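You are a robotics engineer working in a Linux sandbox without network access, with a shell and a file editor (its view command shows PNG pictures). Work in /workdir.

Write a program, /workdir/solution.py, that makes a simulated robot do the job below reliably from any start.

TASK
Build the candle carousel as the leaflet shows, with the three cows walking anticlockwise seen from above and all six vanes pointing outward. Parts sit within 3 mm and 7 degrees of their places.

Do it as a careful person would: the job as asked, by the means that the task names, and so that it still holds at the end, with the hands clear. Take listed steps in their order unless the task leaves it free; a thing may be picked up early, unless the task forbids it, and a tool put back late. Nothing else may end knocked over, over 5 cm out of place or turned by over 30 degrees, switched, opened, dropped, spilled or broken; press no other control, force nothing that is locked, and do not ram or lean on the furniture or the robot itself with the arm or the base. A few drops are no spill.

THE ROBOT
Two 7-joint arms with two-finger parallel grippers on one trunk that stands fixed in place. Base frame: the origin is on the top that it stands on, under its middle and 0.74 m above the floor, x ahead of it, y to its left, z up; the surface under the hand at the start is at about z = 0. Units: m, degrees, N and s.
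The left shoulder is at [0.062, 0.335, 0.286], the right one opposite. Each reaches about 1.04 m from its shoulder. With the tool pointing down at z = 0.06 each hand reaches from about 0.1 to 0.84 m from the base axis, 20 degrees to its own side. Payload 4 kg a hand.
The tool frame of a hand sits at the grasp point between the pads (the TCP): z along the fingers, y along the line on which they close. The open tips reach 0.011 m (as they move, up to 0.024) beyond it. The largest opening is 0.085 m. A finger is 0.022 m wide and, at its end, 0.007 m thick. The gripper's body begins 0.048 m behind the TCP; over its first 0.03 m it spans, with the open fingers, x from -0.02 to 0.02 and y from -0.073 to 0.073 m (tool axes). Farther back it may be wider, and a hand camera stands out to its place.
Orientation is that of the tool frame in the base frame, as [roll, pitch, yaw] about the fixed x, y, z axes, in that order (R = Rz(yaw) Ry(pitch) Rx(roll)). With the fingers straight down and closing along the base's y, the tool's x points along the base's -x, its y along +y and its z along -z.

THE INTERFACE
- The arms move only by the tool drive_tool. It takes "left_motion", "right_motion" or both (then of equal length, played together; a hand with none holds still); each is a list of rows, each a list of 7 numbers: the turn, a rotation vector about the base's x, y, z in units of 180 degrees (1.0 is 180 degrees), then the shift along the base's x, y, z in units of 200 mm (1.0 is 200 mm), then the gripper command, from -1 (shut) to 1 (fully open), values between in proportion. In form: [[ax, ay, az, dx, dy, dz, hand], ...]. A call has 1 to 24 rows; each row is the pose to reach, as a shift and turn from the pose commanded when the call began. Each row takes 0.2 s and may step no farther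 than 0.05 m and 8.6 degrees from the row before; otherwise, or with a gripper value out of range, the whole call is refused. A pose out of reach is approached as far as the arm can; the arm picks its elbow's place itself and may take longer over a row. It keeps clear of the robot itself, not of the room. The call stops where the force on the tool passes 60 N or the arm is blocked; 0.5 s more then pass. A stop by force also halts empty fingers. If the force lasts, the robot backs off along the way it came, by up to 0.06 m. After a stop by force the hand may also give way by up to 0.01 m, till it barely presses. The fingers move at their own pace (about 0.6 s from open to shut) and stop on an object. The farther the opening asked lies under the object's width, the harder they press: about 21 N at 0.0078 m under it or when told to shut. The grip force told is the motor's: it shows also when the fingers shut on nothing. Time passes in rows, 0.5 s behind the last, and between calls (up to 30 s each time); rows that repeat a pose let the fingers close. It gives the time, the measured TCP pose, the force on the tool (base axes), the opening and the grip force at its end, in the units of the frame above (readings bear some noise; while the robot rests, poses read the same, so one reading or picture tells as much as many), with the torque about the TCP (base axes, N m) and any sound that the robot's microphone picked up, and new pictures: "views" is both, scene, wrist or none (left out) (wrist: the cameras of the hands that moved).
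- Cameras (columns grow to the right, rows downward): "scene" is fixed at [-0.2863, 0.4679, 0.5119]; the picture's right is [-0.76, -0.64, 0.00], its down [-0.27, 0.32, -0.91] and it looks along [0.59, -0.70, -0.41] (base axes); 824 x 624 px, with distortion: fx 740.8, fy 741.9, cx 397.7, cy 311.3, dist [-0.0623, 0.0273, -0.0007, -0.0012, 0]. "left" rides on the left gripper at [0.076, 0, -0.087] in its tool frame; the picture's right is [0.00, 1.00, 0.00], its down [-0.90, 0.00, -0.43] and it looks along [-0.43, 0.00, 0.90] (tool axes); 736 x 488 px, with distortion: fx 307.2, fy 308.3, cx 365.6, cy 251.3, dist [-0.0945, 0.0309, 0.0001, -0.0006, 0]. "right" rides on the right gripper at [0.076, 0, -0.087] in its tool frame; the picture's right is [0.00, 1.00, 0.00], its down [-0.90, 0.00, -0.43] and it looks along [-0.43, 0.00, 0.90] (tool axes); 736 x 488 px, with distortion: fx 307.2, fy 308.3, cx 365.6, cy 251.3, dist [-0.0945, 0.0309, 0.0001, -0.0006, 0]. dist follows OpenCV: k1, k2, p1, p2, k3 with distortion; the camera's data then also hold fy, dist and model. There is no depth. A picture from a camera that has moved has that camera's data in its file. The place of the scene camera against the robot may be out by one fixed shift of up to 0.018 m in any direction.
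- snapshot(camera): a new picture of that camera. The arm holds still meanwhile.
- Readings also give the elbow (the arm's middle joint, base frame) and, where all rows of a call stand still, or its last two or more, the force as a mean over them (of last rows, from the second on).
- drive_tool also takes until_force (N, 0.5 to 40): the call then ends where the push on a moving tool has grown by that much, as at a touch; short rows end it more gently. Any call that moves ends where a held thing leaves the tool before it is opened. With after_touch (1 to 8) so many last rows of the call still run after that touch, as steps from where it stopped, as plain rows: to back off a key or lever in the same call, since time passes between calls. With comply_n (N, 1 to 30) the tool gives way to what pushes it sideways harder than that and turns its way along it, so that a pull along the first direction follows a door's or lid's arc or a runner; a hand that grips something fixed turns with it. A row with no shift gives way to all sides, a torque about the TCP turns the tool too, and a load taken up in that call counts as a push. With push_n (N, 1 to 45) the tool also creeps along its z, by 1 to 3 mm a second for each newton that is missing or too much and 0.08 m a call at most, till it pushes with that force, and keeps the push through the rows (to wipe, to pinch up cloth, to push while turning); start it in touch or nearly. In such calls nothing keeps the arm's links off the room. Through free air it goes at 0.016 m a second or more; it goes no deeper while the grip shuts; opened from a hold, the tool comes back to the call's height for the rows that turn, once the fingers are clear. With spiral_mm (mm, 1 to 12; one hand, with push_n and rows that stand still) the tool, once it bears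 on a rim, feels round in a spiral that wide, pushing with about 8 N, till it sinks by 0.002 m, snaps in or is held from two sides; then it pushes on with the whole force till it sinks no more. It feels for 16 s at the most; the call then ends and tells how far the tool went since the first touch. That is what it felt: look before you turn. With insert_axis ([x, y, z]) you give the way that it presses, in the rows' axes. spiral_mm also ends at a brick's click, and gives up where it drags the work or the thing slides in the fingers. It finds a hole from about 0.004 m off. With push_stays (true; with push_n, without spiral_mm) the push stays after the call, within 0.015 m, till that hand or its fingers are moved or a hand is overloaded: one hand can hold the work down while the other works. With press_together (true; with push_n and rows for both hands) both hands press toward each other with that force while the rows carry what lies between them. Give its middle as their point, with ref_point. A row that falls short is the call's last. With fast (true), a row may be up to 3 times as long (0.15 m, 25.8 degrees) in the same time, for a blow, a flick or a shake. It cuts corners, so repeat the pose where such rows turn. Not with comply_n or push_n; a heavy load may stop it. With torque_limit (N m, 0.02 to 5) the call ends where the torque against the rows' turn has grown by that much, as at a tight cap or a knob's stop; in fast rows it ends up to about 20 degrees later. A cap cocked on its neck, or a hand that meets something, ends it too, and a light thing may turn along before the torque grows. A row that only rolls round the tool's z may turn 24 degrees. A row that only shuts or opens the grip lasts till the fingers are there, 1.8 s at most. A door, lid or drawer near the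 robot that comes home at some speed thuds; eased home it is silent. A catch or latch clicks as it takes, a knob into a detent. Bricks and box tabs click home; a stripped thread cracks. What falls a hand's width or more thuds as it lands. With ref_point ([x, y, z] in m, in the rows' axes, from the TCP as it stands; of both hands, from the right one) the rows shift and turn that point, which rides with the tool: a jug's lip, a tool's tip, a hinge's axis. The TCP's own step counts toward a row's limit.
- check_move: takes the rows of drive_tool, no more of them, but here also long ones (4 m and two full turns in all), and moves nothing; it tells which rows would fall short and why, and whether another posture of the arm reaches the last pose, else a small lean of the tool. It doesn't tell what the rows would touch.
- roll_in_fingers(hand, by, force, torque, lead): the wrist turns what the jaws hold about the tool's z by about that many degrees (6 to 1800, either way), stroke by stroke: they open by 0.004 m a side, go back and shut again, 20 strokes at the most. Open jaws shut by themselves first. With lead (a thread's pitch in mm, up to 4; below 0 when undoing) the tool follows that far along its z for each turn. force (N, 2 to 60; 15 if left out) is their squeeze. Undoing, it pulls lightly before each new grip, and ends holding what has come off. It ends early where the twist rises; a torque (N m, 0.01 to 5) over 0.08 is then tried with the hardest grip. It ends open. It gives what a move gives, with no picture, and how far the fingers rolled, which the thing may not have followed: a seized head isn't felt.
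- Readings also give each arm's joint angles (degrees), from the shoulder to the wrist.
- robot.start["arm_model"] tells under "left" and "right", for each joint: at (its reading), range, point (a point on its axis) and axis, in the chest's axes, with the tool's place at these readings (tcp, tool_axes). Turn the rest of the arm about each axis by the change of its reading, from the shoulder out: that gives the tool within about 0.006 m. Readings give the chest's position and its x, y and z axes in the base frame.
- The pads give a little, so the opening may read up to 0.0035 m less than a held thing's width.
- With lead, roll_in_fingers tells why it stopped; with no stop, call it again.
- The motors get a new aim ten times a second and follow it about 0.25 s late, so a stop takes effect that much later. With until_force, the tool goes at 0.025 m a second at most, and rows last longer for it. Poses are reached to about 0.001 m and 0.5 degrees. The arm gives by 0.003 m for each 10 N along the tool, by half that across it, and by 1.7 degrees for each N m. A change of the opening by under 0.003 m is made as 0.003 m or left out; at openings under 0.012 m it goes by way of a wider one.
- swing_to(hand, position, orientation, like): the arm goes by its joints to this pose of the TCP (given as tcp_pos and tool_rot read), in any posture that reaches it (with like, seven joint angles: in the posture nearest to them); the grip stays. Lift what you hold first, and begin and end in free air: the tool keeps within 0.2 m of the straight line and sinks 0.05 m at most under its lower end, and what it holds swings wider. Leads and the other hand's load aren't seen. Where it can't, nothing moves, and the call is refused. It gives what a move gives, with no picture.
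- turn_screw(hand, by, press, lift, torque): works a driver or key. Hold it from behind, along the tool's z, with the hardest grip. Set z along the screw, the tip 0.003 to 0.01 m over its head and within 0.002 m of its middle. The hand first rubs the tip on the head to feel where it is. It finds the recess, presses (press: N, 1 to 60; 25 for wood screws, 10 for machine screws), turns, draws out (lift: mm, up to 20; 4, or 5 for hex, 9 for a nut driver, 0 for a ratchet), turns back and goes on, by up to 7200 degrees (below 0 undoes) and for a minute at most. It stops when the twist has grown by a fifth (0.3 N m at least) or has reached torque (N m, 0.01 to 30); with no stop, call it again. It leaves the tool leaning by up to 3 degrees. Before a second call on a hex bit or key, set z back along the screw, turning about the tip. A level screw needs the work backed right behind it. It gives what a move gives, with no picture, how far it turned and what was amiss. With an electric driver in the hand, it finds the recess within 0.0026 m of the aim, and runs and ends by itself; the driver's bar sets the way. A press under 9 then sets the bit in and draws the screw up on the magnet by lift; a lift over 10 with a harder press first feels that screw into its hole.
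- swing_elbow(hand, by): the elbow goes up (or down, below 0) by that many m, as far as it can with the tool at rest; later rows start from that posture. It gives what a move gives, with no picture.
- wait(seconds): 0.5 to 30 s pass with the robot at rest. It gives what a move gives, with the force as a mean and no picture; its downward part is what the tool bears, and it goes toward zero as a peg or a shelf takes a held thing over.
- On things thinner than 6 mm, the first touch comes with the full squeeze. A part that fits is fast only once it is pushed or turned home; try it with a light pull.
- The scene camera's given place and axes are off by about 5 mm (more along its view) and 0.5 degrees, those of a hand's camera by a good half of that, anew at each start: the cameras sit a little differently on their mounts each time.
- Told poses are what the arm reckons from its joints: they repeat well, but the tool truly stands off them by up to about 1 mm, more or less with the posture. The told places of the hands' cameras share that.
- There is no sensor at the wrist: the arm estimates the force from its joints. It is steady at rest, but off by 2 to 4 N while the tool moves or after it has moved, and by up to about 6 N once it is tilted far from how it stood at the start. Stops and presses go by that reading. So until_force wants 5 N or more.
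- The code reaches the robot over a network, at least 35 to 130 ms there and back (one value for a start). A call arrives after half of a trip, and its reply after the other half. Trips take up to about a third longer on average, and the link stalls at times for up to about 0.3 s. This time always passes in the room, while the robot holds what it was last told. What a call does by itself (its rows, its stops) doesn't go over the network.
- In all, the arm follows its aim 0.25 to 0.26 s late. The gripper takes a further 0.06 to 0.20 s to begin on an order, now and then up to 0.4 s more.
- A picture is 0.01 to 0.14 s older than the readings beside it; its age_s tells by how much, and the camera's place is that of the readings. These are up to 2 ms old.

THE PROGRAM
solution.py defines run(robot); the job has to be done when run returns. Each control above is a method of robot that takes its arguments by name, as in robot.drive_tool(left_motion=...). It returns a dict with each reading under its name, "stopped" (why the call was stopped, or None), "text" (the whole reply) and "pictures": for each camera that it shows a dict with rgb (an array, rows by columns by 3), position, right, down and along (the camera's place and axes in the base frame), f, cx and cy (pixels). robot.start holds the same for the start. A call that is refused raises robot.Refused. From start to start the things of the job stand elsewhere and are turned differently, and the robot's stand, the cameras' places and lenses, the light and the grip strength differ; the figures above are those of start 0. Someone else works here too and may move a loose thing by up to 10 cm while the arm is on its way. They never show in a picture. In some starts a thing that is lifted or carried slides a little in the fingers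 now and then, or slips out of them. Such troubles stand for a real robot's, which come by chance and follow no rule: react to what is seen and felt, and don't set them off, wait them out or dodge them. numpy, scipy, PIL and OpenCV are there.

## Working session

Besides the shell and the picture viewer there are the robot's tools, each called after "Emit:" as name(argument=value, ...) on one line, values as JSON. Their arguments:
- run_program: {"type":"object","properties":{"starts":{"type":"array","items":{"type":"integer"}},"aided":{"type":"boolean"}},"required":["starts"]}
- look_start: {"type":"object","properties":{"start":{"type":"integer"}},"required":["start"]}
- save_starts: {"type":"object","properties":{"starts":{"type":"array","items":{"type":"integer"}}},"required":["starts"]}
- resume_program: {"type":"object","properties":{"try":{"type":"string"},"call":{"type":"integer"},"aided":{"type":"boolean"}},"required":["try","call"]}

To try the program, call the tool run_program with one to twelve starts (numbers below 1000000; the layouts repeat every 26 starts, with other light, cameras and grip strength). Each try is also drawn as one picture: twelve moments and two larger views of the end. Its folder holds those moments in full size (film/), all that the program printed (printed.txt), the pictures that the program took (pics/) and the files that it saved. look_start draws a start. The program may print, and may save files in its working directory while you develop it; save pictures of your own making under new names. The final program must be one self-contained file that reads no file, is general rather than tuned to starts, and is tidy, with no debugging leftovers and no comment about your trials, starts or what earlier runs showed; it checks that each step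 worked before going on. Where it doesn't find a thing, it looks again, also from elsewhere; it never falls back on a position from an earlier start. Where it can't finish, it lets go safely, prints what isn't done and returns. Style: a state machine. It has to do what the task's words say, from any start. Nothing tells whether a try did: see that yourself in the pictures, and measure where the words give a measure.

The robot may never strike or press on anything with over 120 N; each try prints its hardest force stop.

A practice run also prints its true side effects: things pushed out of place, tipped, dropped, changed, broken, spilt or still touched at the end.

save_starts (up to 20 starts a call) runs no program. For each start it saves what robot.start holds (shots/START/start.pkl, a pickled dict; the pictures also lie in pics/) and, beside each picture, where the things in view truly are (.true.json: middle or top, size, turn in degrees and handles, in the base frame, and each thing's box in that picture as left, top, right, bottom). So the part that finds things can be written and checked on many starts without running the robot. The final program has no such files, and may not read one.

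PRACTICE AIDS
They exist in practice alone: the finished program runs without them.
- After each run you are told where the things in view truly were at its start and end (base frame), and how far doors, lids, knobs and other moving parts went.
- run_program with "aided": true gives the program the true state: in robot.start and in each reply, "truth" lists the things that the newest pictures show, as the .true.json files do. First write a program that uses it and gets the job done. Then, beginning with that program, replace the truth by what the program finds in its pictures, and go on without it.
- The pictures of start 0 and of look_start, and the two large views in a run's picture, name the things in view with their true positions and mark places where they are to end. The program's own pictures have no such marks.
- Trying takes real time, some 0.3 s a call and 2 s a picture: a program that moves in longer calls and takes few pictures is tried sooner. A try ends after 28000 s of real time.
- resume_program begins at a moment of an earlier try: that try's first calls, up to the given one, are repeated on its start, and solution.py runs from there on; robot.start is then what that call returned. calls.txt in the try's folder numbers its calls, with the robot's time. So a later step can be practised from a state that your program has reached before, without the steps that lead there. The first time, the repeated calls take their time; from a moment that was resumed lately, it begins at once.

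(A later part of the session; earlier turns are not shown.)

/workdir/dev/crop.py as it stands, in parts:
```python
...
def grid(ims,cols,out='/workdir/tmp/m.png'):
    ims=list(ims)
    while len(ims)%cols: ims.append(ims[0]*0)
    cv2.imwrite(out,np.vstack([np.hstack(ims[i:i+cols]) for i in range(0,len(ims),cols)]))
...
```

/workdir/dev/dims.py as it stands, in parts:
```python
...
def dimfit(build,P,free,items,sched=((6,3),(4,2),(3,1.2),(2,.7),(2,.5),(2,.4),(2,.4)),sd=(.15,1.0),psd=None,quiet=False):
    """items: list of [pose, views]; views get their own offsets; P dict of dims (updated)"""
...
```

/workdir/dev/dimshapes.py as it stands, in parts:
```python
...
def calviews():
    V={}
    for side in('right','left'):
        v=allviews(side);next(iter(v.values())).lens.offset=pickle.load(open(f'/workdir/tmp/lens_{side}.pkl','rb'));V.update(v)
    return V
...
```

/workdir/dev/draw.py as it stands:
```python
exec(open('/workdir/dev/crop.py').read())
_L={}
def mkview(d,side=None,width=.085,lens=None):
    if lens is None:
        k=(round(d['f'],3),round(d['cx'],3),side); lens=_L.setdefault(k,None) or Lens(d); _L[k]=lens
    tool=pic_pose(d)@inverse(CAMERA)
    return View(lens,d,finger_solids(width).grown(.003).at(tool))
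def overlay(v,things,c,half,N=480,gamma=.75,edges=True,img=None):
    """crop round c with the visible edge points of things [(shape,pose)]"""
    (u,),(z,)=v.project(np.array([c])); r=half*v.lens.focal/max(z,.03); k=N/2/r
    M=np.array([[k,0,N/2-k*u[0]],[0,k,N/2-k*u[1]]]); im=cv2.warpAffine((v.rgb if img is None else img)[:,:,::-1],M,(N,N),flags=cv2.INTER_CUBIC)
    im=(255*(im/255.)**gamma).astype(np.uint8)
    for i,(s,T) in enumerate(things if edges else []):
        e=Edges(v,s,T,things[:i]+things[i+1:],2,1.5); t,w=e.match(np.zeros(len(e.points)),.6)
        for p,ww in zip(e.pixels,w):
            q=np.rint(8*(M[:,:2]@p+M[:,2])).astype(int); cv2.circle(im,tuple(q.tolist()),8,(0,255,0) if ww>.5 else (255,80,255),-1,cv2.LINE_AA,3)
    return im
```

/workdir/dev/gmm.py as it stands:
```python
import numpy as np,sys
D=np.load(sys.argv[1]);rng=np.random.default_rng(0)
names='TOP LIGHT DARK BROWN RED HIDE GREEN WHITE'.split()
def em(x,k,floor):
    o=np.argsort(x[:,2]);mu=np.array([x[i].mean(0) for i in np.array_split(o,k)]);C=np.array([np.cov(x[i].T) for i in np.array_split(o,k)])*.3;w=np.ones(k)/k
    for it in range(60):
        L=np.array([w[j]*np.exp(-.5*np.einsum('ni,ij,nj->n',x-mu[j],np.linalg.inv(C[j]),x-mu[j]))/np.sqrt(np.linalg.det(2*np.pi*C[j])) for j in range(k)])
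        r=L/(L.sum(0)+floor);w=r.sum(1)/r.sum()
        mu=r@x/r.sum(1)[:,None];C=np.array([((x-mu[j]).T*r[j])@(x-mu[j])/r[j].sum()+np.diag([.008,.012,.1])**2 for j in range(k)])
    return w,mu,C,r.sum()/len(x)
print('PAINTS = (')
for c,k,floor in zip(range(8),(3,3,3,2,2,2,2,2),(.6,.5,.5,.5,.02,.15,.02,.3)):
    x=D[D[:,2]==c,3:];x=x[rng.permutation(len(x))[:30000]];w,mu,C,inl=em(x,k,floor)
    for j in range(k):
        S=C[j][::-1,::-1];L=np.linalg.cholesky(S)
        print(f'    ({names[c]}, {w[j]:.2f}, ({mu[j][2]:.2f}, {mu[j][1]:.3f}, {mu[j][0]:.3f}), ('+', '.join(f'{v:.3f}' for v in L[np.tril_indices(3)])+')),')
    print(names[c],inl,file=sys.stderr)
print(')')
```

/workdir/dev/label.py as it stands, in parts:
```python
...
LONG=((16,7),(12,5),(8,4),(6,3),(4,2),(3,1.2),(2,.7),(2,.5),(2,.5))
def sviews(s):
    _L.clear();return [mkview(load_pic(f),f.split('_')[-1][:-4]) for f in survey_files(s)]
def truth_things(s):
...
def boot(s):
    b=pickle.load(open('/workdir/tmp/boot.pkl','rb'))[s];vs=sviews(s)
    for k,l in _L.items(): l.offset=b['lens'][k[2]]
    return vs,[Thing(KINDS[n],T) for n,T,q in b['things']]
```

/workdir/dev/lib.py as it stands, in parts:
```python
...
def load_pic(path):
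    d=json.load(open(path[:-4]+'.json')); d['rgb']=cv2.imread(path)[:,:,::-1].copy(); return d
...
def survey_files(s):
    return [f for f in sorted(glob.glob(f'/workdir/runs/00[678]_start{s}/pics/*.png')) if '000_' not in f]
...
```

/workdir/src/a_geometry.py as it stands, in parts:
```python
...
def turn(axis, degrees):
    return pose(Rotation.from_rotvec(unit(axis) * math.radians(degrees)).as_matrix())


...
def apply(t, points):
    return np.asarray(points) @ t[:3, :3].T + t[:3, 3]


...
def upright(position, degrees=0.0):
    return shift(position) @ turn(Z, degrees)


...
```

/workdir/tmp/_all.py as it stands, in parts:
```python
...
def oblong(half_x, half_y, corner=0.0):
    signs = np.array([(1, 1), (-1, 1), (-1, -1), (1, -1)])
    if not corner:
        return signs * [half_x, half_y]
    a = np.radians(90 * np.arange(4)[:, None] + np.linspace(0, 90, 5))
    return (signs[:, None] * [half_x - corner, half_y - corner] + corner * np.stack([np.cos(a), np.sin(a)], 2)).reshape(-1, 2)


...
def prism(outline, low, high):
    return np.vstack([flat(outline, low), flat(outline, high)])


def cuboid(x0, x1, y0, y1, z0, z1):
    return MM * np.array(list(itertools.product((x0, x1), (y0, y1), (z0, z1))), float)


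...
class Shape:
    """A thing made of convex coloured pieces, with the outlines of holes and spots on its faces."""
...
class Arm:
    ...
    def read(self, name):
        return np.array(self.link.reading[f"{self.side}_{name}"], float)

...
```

View /workdir/tmp/m.png

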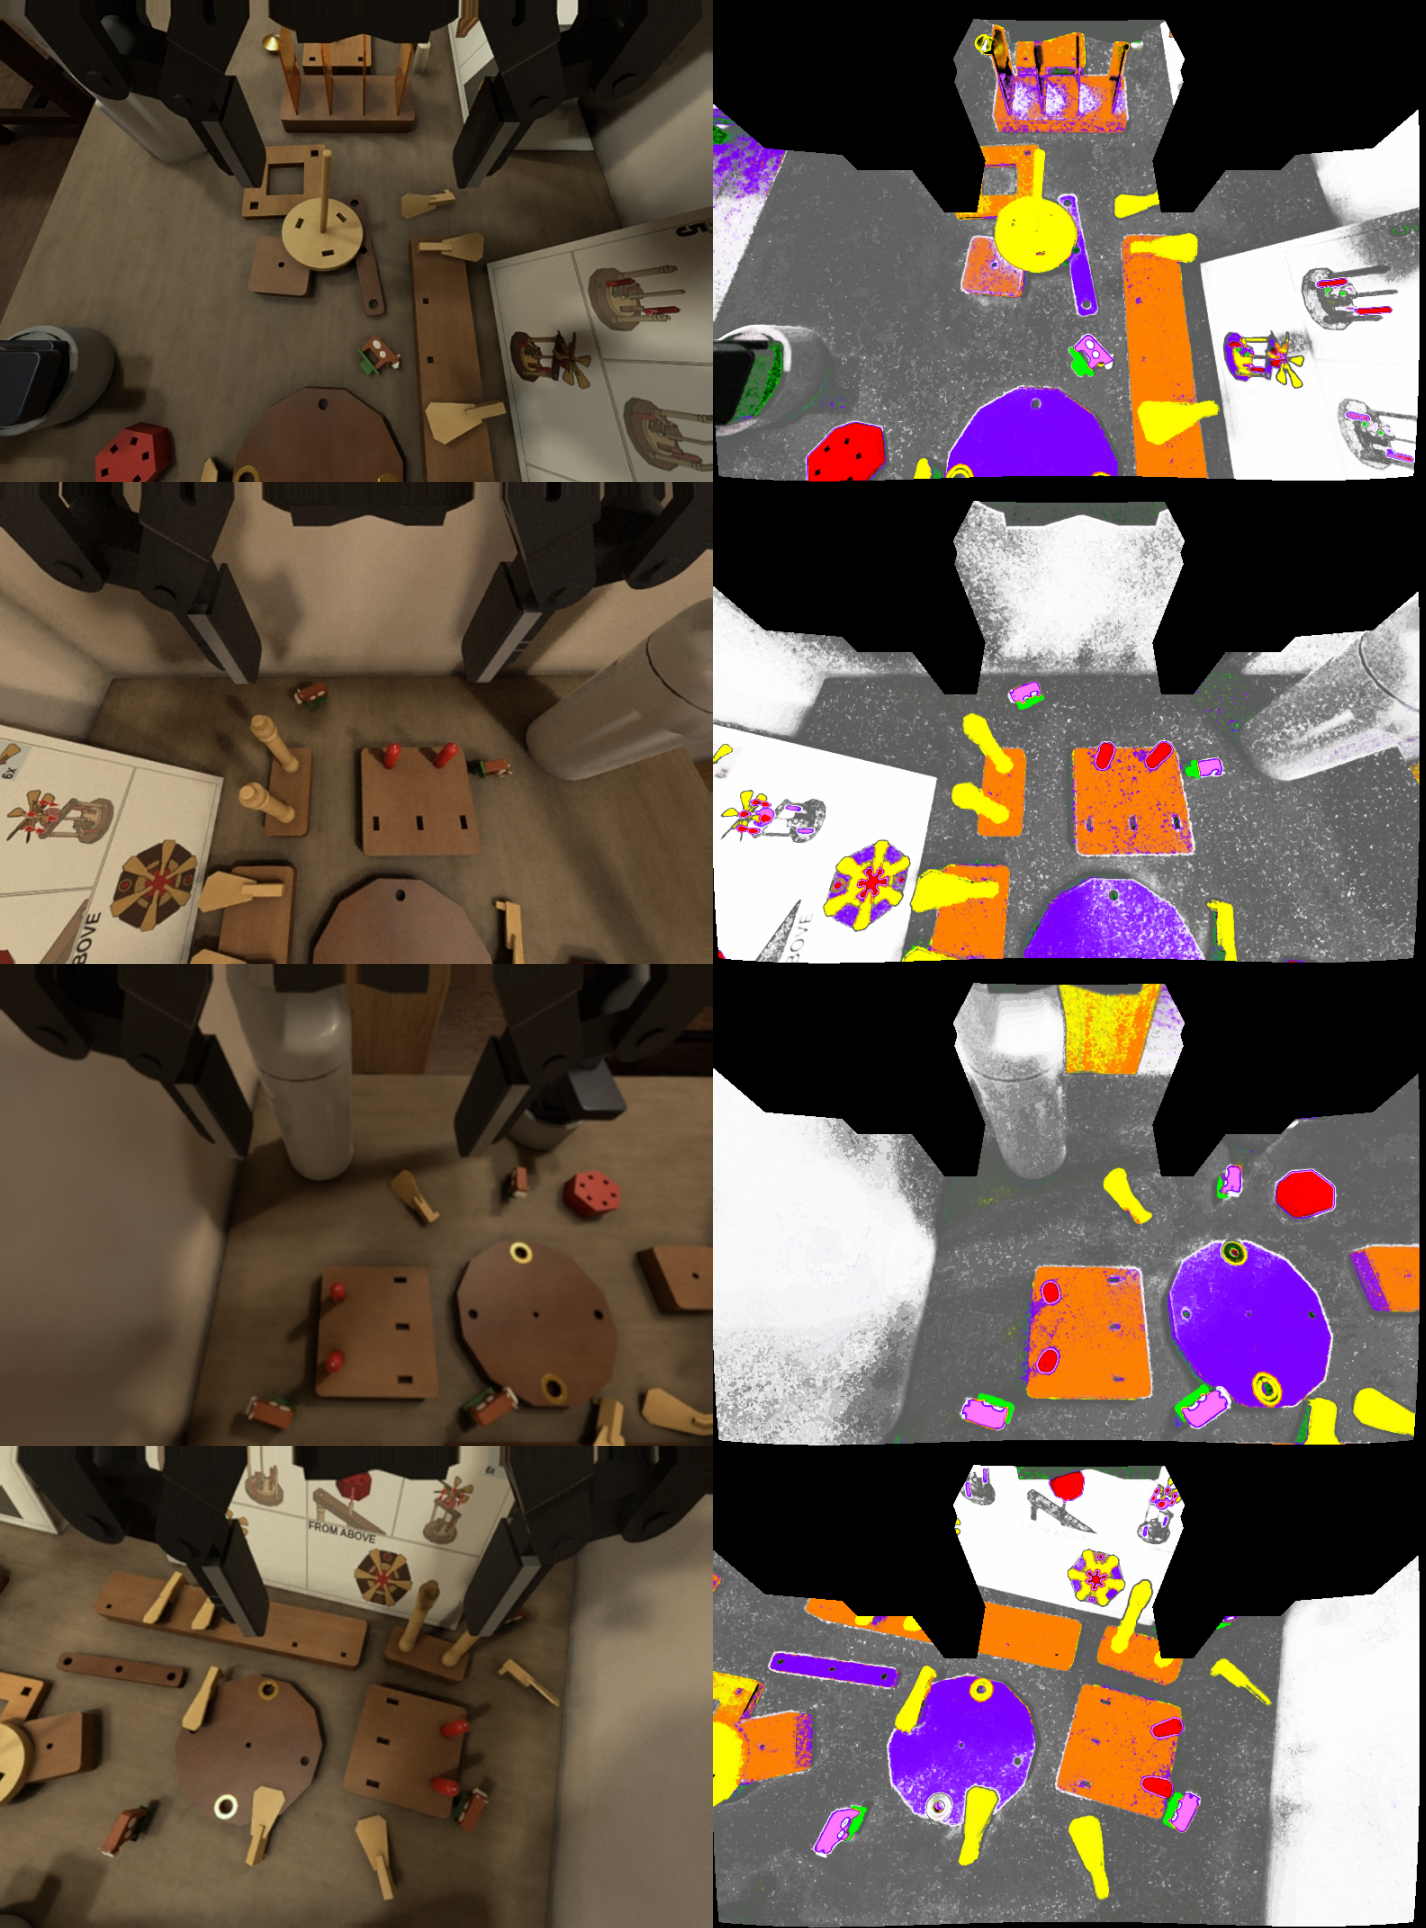

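```bash
cd /workdir
cat > tmp/a.py <<'E'
exec(open('/workdir/dev/dimshapes.py').read())
V=calviews();ims=[]
vs=[mkview(load_pic(f),f.split('_')[-1][:-4]) for f in survey_files(2)]
vs+=[mkview(load_pic(f),'right') for f in sorted(glob.glob('/workdir/runs/004_start2/pics/0*_right.png'))]
def leaf(p): return Shape([(WHITE,apply(turn(Y,p['a']),cuboid(0,3,-p['w'],p['w'],0,p['h'])))])
P=dict(a=35,w=205,h=330);it=[[upright((.48,-.085,.003),0),vs+[V[n] for n in(197,208,128,142,79)]]]
dimfit(leaf,P,list(P),it,sched=((24,12),(24,10))+LONG,sd=(.05,.3),psd=[1e-4,1e-4,1,1,1,1e-5]);print(it[0][0])
def pn(p): return Shape([(BROWN,prism(oblong(p['x'],p['y'],6),0,p['h']))]+[(LIGHT,cuboid(p['o']+k*p['d']-1,p['o']+k*p['d']+1,-p['w'],p['w'],p['h'],p['H'])) for k in(-1.5,-.5,.5,1.5)])
Q=dict(x=98,y=45,h=38,o=0,d=51,w=38,H=115);it2=[[upright((.3157,.384,0),0),vs[:6]+[V[n] for n in(171,175,179,185,191,156,162)]]]
dimfit(pn,Q,list(Q),it2,sched=LONG[2:],sd=(.05,.3),psd=[1e-4,1e-4,1,1,1,1e-5]);print(it2[0][0])
ims=[overlay(v,[(leaf(P),it[0][0])],(.55,-.085,.12),.3,N=640) for v in(vs[0],vs[8],vs[13],V[197])]+[overlay(v,[(pn(Q),it2[0][0])],(.3157,.384,.06),.15,N=640) for v in(vs[2],V[191])]
grid(ims,3)
E
python3 tmp/a.py
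```

```text
a=29.48±0.05 w=202.83±0.08 h=276.27±0.20
rms 0.304 support [0.95, 1.0, 0.98, 1.0, 0.94, 0.57, 0.98, 0.9, 0.88, 0.86, 0.98, 0.75, 1.0, 0.72, 0.84, 0.9, 1.0, 1.0, 0.9, 0.57, 0.79, 1.0, 0.48, 1.0]
[[ 1.     -0.0016  0.      0.5022]
 [ 0.0016  1.     -0.0011 -0.0809]
 [-0.      0.0011  1.      0.0031]
 [ 0.      0.      0.      1.    ]]
x=99.87±0.07 y=45.03±0.04 h=27.33±0.06 o=-0.86±0.06 d=50.08±0.03 w=36.00±0.05 H=115.87±0.10
rms 0.344 support [0.61, 0.68, 0.63, 0.77, 0.73, 0.69, 0.73, 0.48, 0.16, 0.72, 0.7, 0.54, 0.37]
[[ 1.      0.0025 -0.0003  0.3156]
 [-0.0025  1.      0.      0.3874]
 [ 0.0003 -0.      1.      0.    ]
 [ 0.      0.      0.      1.    ]]
```

View /workdir/tmp/m.png

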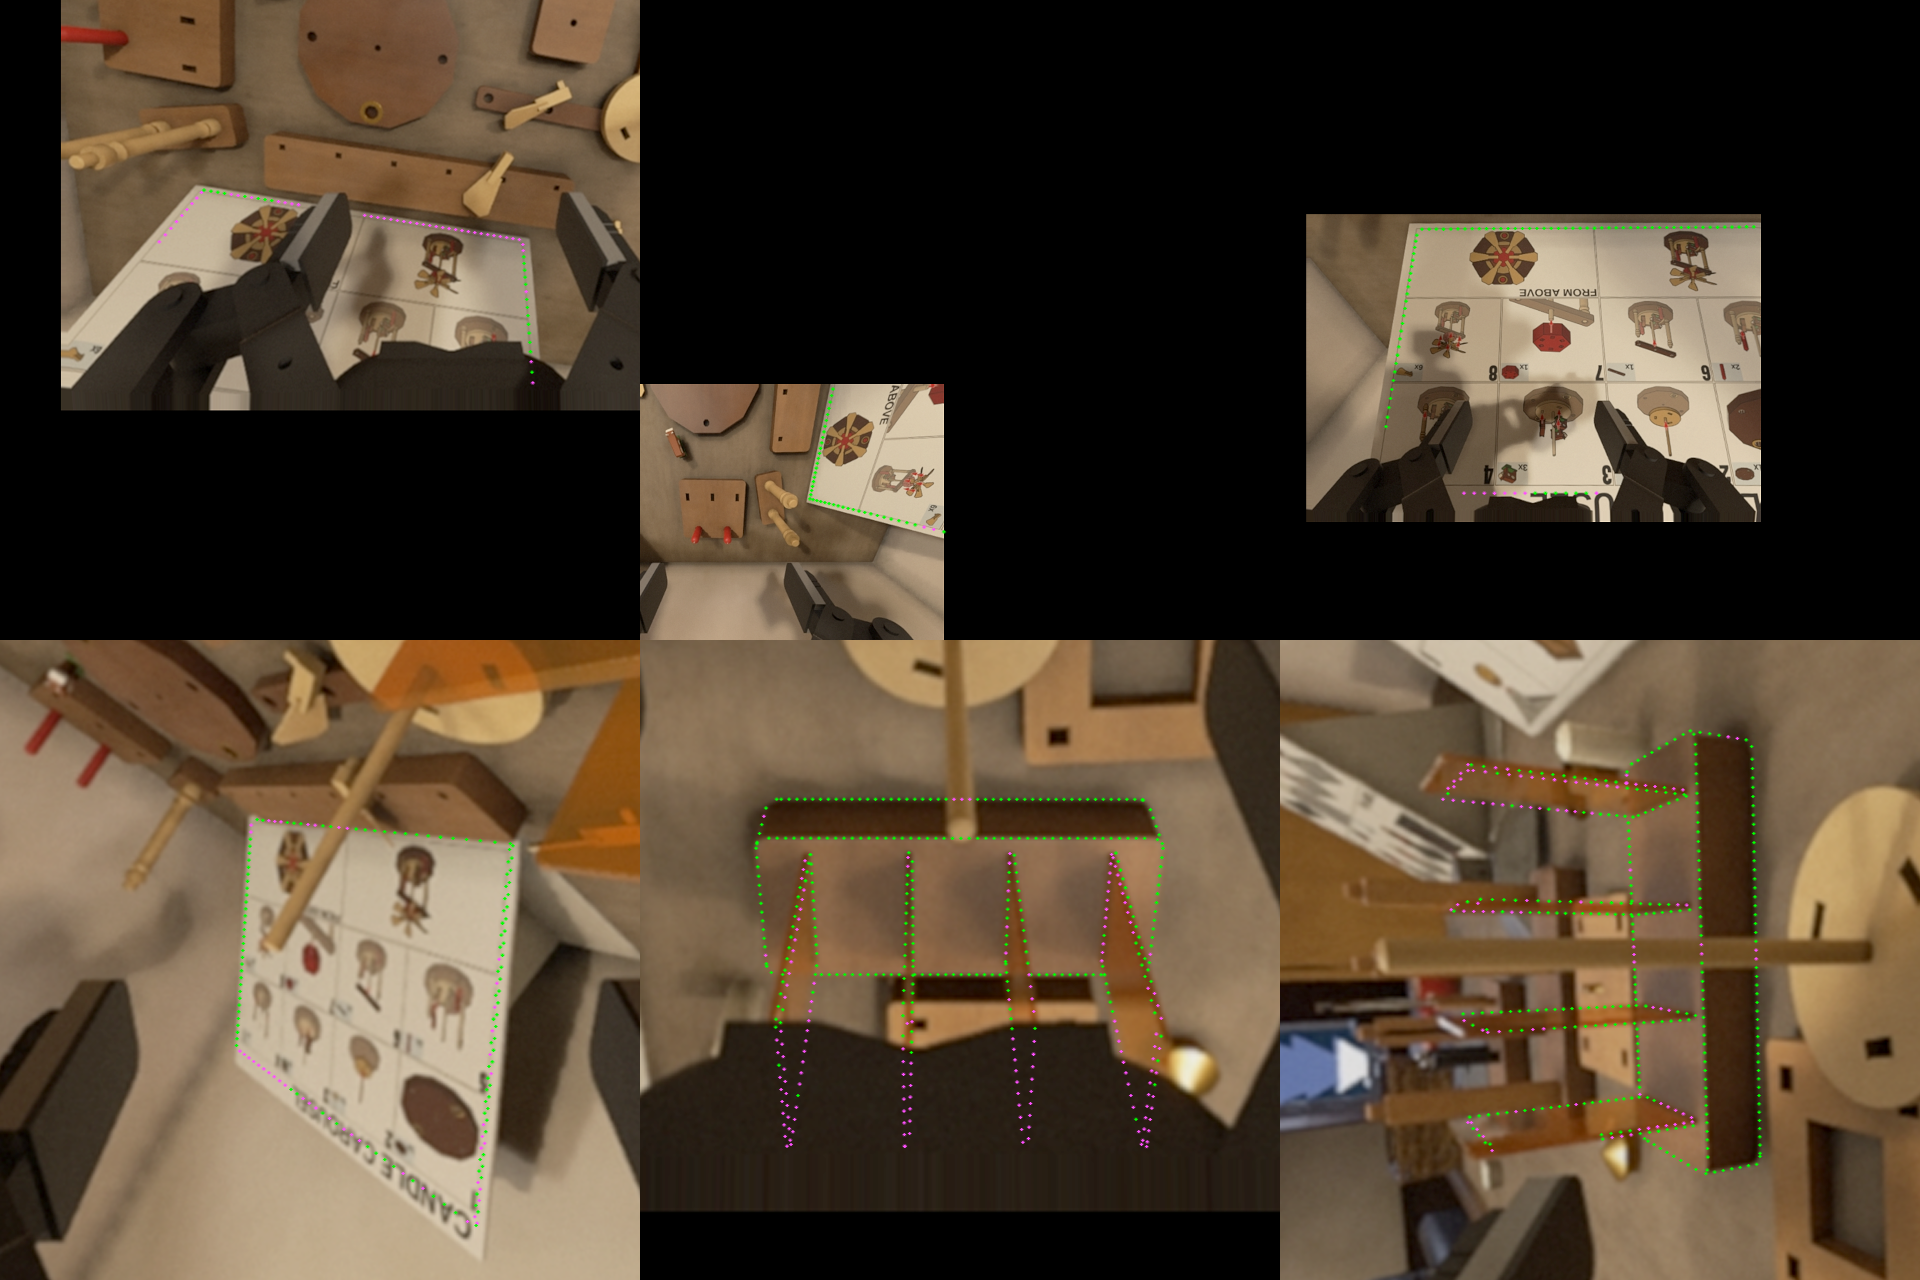

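```bash
cd /workdir && wc -l src/*.py dev/*.py && cat src/a_geometry.py src/b_solids.py
```

```text
  113 src/a_geometry.py
  132 src/b_solids.py
  144 src/c_shapes.py
   85 src/d_parts.py
  190 src/e_vision.py
  159 src/f_colour.py
   91 src/g_kinematics.py
  214 src/h_arm.py
   37 dev/base0.py
    4 dev/build.py
   14 dev/crop.py
   31 dev/dims.py
   57 dev/dimshapes.py
   17 dev/draw.py
   25 dev/fake.py
   18 dev/gmm.py
   22 dev/label.py
   29 dev/lib.py
   12 dev/mont.py
   42 dev/x_close.py
   25 dev/x_survey.py
 1461 total
import functools
import itertools
import math

import cv2
import numpy as np
from scipy import ndimage
from scipy.optimize import least_squares
from scipy.spatial import ConvexHull, cKDTree
from scipy.spatial.transform import Rotation

MM = 0.001
X, Y, Z = np.eye(3)


# ------------------------------------------------------------------ rigid motions

def unit(v):
    v = np.asarray(v, float)
    return v / np.maximum(np.linalg.norm(v, axis=-1, keepdims=True), 1e-12)


def norm(v):
    return np.linalg.norm(v, axis=-1)


def pose(rotation=None, position=(0, 0, 0)):
    out = np.eye(4)
    if rotation is not None:
        out[:3, :3] = rotation
    out[:3, 3] = position
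    return out


def shift(position):
    return pose(None, position)


def turn(axis, degrees):
    return pose(Rotation.from_rotvec(unit(axis) * math.radians(degrees)).as_matrix())


def twist(step):
    """The motion made of a rotation vector and a shift."""
    return pose(cv2.Rodrigues(np.array(step[:3], float))[0], step[3:6])


def twists(steps):
    out = np.tile(np.eye(4), (len(steps), 1, 1))
    out[:, :3, :3], out[:, :3, 3] = Rotation.from_rotvec(steps[:, :3]).as_matrix(), steps[:, 3:]
    return out


def about(point, motion):
    """The motion carried out about a point instead of the origin."""
    return shift(point) @ motion @ shift(-np.asarray(point))


def frame(z, x, position=(0, 0, 0)):
    """The pose with this z axis and an x axis as near to the given one as can be."""
    z = unit(z)
    x = unit(x - z * np.dot(x, z))
    return pose(np.stack([x, np.cross(z, x), z], 1), position)


def inverse(t):
    return pose(t[:3, :3].T, -t[:3, :3].T @ t[:3, 3])


def apply(t, points):
    return np.asarray(points) @ t[:3, :3].T + t[:3, 3]


def rotation_vector(t):
    return Rotation.from_matrix(t[..., :3, :3]).as_rotvec()


def angle_between(a, b):
    return math.degrees(math.acos(np.clip(np.dot(unit(a), unit(b)), -1, 1)))


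def difference(a, b):
    """Distance and angle in degrees between two poses."""
    return norm(a[:3, 3] - b[:3, 3]), math.degrees(norm(rotation_vector(a @ inverse(b))))


def between(a, b, share):
    step = rotation_vector(b @ inverse(a)) * share
    return pose(cv2.Rodrigues(step)[0] @ a[:3, :3], a[:3, 3] + share * (b[:3, 3] - a[:3, 3]))


def heading(direction):
    return math.degrees(math.atan2(direction[1], direction[0]))


def level(degrees):
    return np.array([math.cos(math.radians(degrees)), math.sin(math.radians(degrees)), 0.0])


def upright(position, degrees=0.0):
    return shift(position) @ turn(Z, degrees)


def align(a, b):
    """The smallest turn that takes direction a to direction b."""
    axis = np.cross(unit(a), unit(b))
    if norm(axis) < 1e-9:
        return np.eye(4) if np.dot(a, b) > 0 else turn(np.cross(a, [0.3, 0.5, 0.8]), 180)
    return turn(axis, angle_between(a, b))


def wrapped(angle, period=360.0):
    return (angle + period / 2) % period - period / 2


# ------------------------------------------------------------------ solids and clearances

class Solids:
    """A set of rounded boxes; it can stand for spheres and capsules too."""

    def __init__(self, poses=(), halves=(), radii=()):
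        self.poses = np.reshape(poses, (-1, 4, 4))
        self.halves = np.reshape(halves, (-1, 3))
        self.radii = np.reshape(radii, -1)

    def __add__(self, other):
        return join([self, other])

    def __len__(self):
        return len(self.radii)

    def at(self, t):
        return Solids(t @ self.poses, self.halves, self.radii)

    def grown(self, margin):
        return Solids(self.poses, self.halves, self.radii + margin)

    def only(self, chosen):
        return Solids(self.poses[chosen], self.halves[chosen], self.radii[chosen])


def join(sets):
    sets = list(sets) or [Solids()]
    return Solids(*(np.concatenate([getattr(s, name) for s in sets]) for name in ("poses", "halves", "radii")))


def block(low, high, radius=0.0):
    low, high = np.array(low, float), np.array(high, float)
    return Solids(shift((low + high) / 2), np.abs(high - low) / 2, radius)


def rod(a, b, radius, across=(0.0, 0.0)):
    """A capsule from a to b; with across, a bar of these half widths, the first along x."""
    a, b = np.array(a, float), np.array(b, float)
    side = X if abs(unit(b - a)[0]) < 0.9 else Y
    return Solids(frame(b - a, side, (a + b) / 2), (*across, norm(b - a) / 2), radius)


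def disc(apothem, low, high, sides=12, phase=0.0):
    half = apothem * math.tan(math.pi / sides)
    slab = block((-apothem, -half, low), (apothem, half, high))
    return join(slab.at(turn(Z, phase + 360 * k / sides)) for k in range(sides // 2))


def pair_gaps(pose_a, half_a, pose_b, half_b):
    """The widest separation of two boxes over their likely separating axes, pair by pair."""
    r = pose_a[:, :3, :3].transpose(0, 2, 1) @ pose_b[:, :3, :3]
    d = np.einsum("nji,nj->ni", pose_a[:, :3, :3], pose_b[:, :3, 3] - pose_a[:, :3, 3])
    on_b = d
    for _ in range(3):
        on_a = np.clip(on_b, -half_a, half_a)
        on_b = d + np.einsum("nij,nj->ni", r, np.clip(np.einsum("nji,nj->ni", r, on_a - d), -half_b, half_b))
    sides = r.transpose(0, 2, 1)
    crossed = np.cross(np.eye(3)[None, :, None], sides[:, None]).reshape(-1, 9, 3)
    axes = np.concatenate([np.broadcast_to(np.eye(3), sides.shape), sides, crossed, (on_b - on_a)[:, None]], 1)
    length = norm(axes)
    gaps = np.abs(axes @ d[..., None]) - np.abs(axes) @ half_a[..., None] - np.abs(axes @ r) @ half_b[..., None]
    return np.where(length > 1e-6, gaps[..., 0] / np.maximum(length, 1e-6), -1.0).max(1)


def gaps_of(poses, solids, world, cap):
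    """For n placings of all the solids (n, solids, 4, 4), the least gap to the world, up to cap."""
    least = np.full(len(poses), float(cap))
    if not len(world) or not len(poses):
        return least
    size = (np.abs(poses[..., :3, :3]) @ solids.halves[..., None])[..., 0] + solids.radii[:, None] + cap
    world_size = (np.abs(world.poses[:, :3, :3]) @ world.halves[..., None])[..., 0] + world.radii[:, None]
    low, high = poses[..., :3, 3] - size, poses[..., :3, 3] + size
    world_low, world_high = world.poses[:, :3, 3] - world_size, world.poses[:, :3, 3] + world_size
    g, w = np.nonzero(((low.min(0)[:, None] < world_high) & (high.max(0)[:, None] > world_low)).all(2))
    n, k = np.nonzero(((low[:, g] < world_high[w]) & (high[:, g] > world_low[w])).all(2))
    for i in range(0, len(n), 20000):
        a, b, c = n[i:i + 20000], g[k[i:i + 20000]], w[k[i:i + 20000]]
        gaps = pair_gaps(poses[a, b], solids.halves[b], world.poses[c], world.halves[c])
        np.minimum.at(least, a, gaps - solids.radii[b] - world.radii[c])
    return least


def clearance(solids, places, world, cap=0.02):
    """The least gap between the world and the solids at each of these places, up to cap."""
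    places = np.reshape(places, (-1, 4, 4))
    return gaps_of(places[:, None] @ solids.poses, solids, world, cap)


OPEN = 0.085
CAMERA = shift((0.076, 0, -0.087)) @ turn(Y, -25.55) @ turn(Z, 90)


def tip_reach(opening):
    """How far the finger tips stand beyond the TCP; they swing on links as they open."""
    return math.sqrt(0.0575 ** 2 - (opening / 2 - 0.0057) ** 2) - 0.033


def pad_solids(opening):
    h, tip = opening / 2, tip_reach(opening)
    pad = block((-0.011, h, tip - 0.0375), (0.011, h + 0.0075, tip))
    return pad + pad.at(turn(Z, 180))


def finger_solids(opening):
    h, tip = opening / 2, tip_reach(opening)
    crank = (0, 0.055 + 0.17 * h, -0.064 - 0.55 * h)
    finger = join([block((-0.0195, h + 0.001, tip - 0.058), (0.0195, h + 0.016, tip - 0.0375)),
                   rod((0, h + 0.009, tip - 0.042), (0, h + 0.026, tip - 0.051), 0.006, (0.009, 0.001)),
                   rod((0, h + 0.026, tip - 0.051), crank, 0.007, (0.012, 0.001)),
                   rod((0, 0.013, -0.078), (0, h + 0.008, tip - 0.048), 0.006, (0.014, 0.0)),
                   rod((0, 0.03, -0.084), crank, 0.008, (0.008, 0.001))])
    return pad_solids(opening) + finger + finger.at(turn(Z, 180))


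PALM = join([rod((0, 0, -0.108), (0, 0, -0.27), 0.043),
             block((-0.02, -0.036, -0.1), (0.02, 0.036, -0.066), 0.003),
             block((-0.047, -0.018, -0.124), (-0.03, 0.018, -0.082), 0.002),
             block((-0.013, -0.013, -0.027), (0.013, 0.013, 0.0), 0.002).at(CAMERA),
             rod((0.03, 0, -0.124), (0.075, 0, -0.102), 0.008),
             block((0.03, -0.036, -0.158), (0.062, 0.036, -0.152), 0.011)])


def hand_solids(opening):
    return finger_solids(opening) + PALM


TABLE = block((-1, -2, -0.2), (2, 2, 0))
TRUNK = join([disc(0.052, 0, 0.085, 8), block((-0.125, -0.027, 0.08), (0.078, 0.027, 0.118)),
              rod((0, 0, 0.1), (-0.2, 0, 0.72), 0.028), rod((-0.2, 0, 0.72), (-0.1, 0, 0.86), 0.08)])
```

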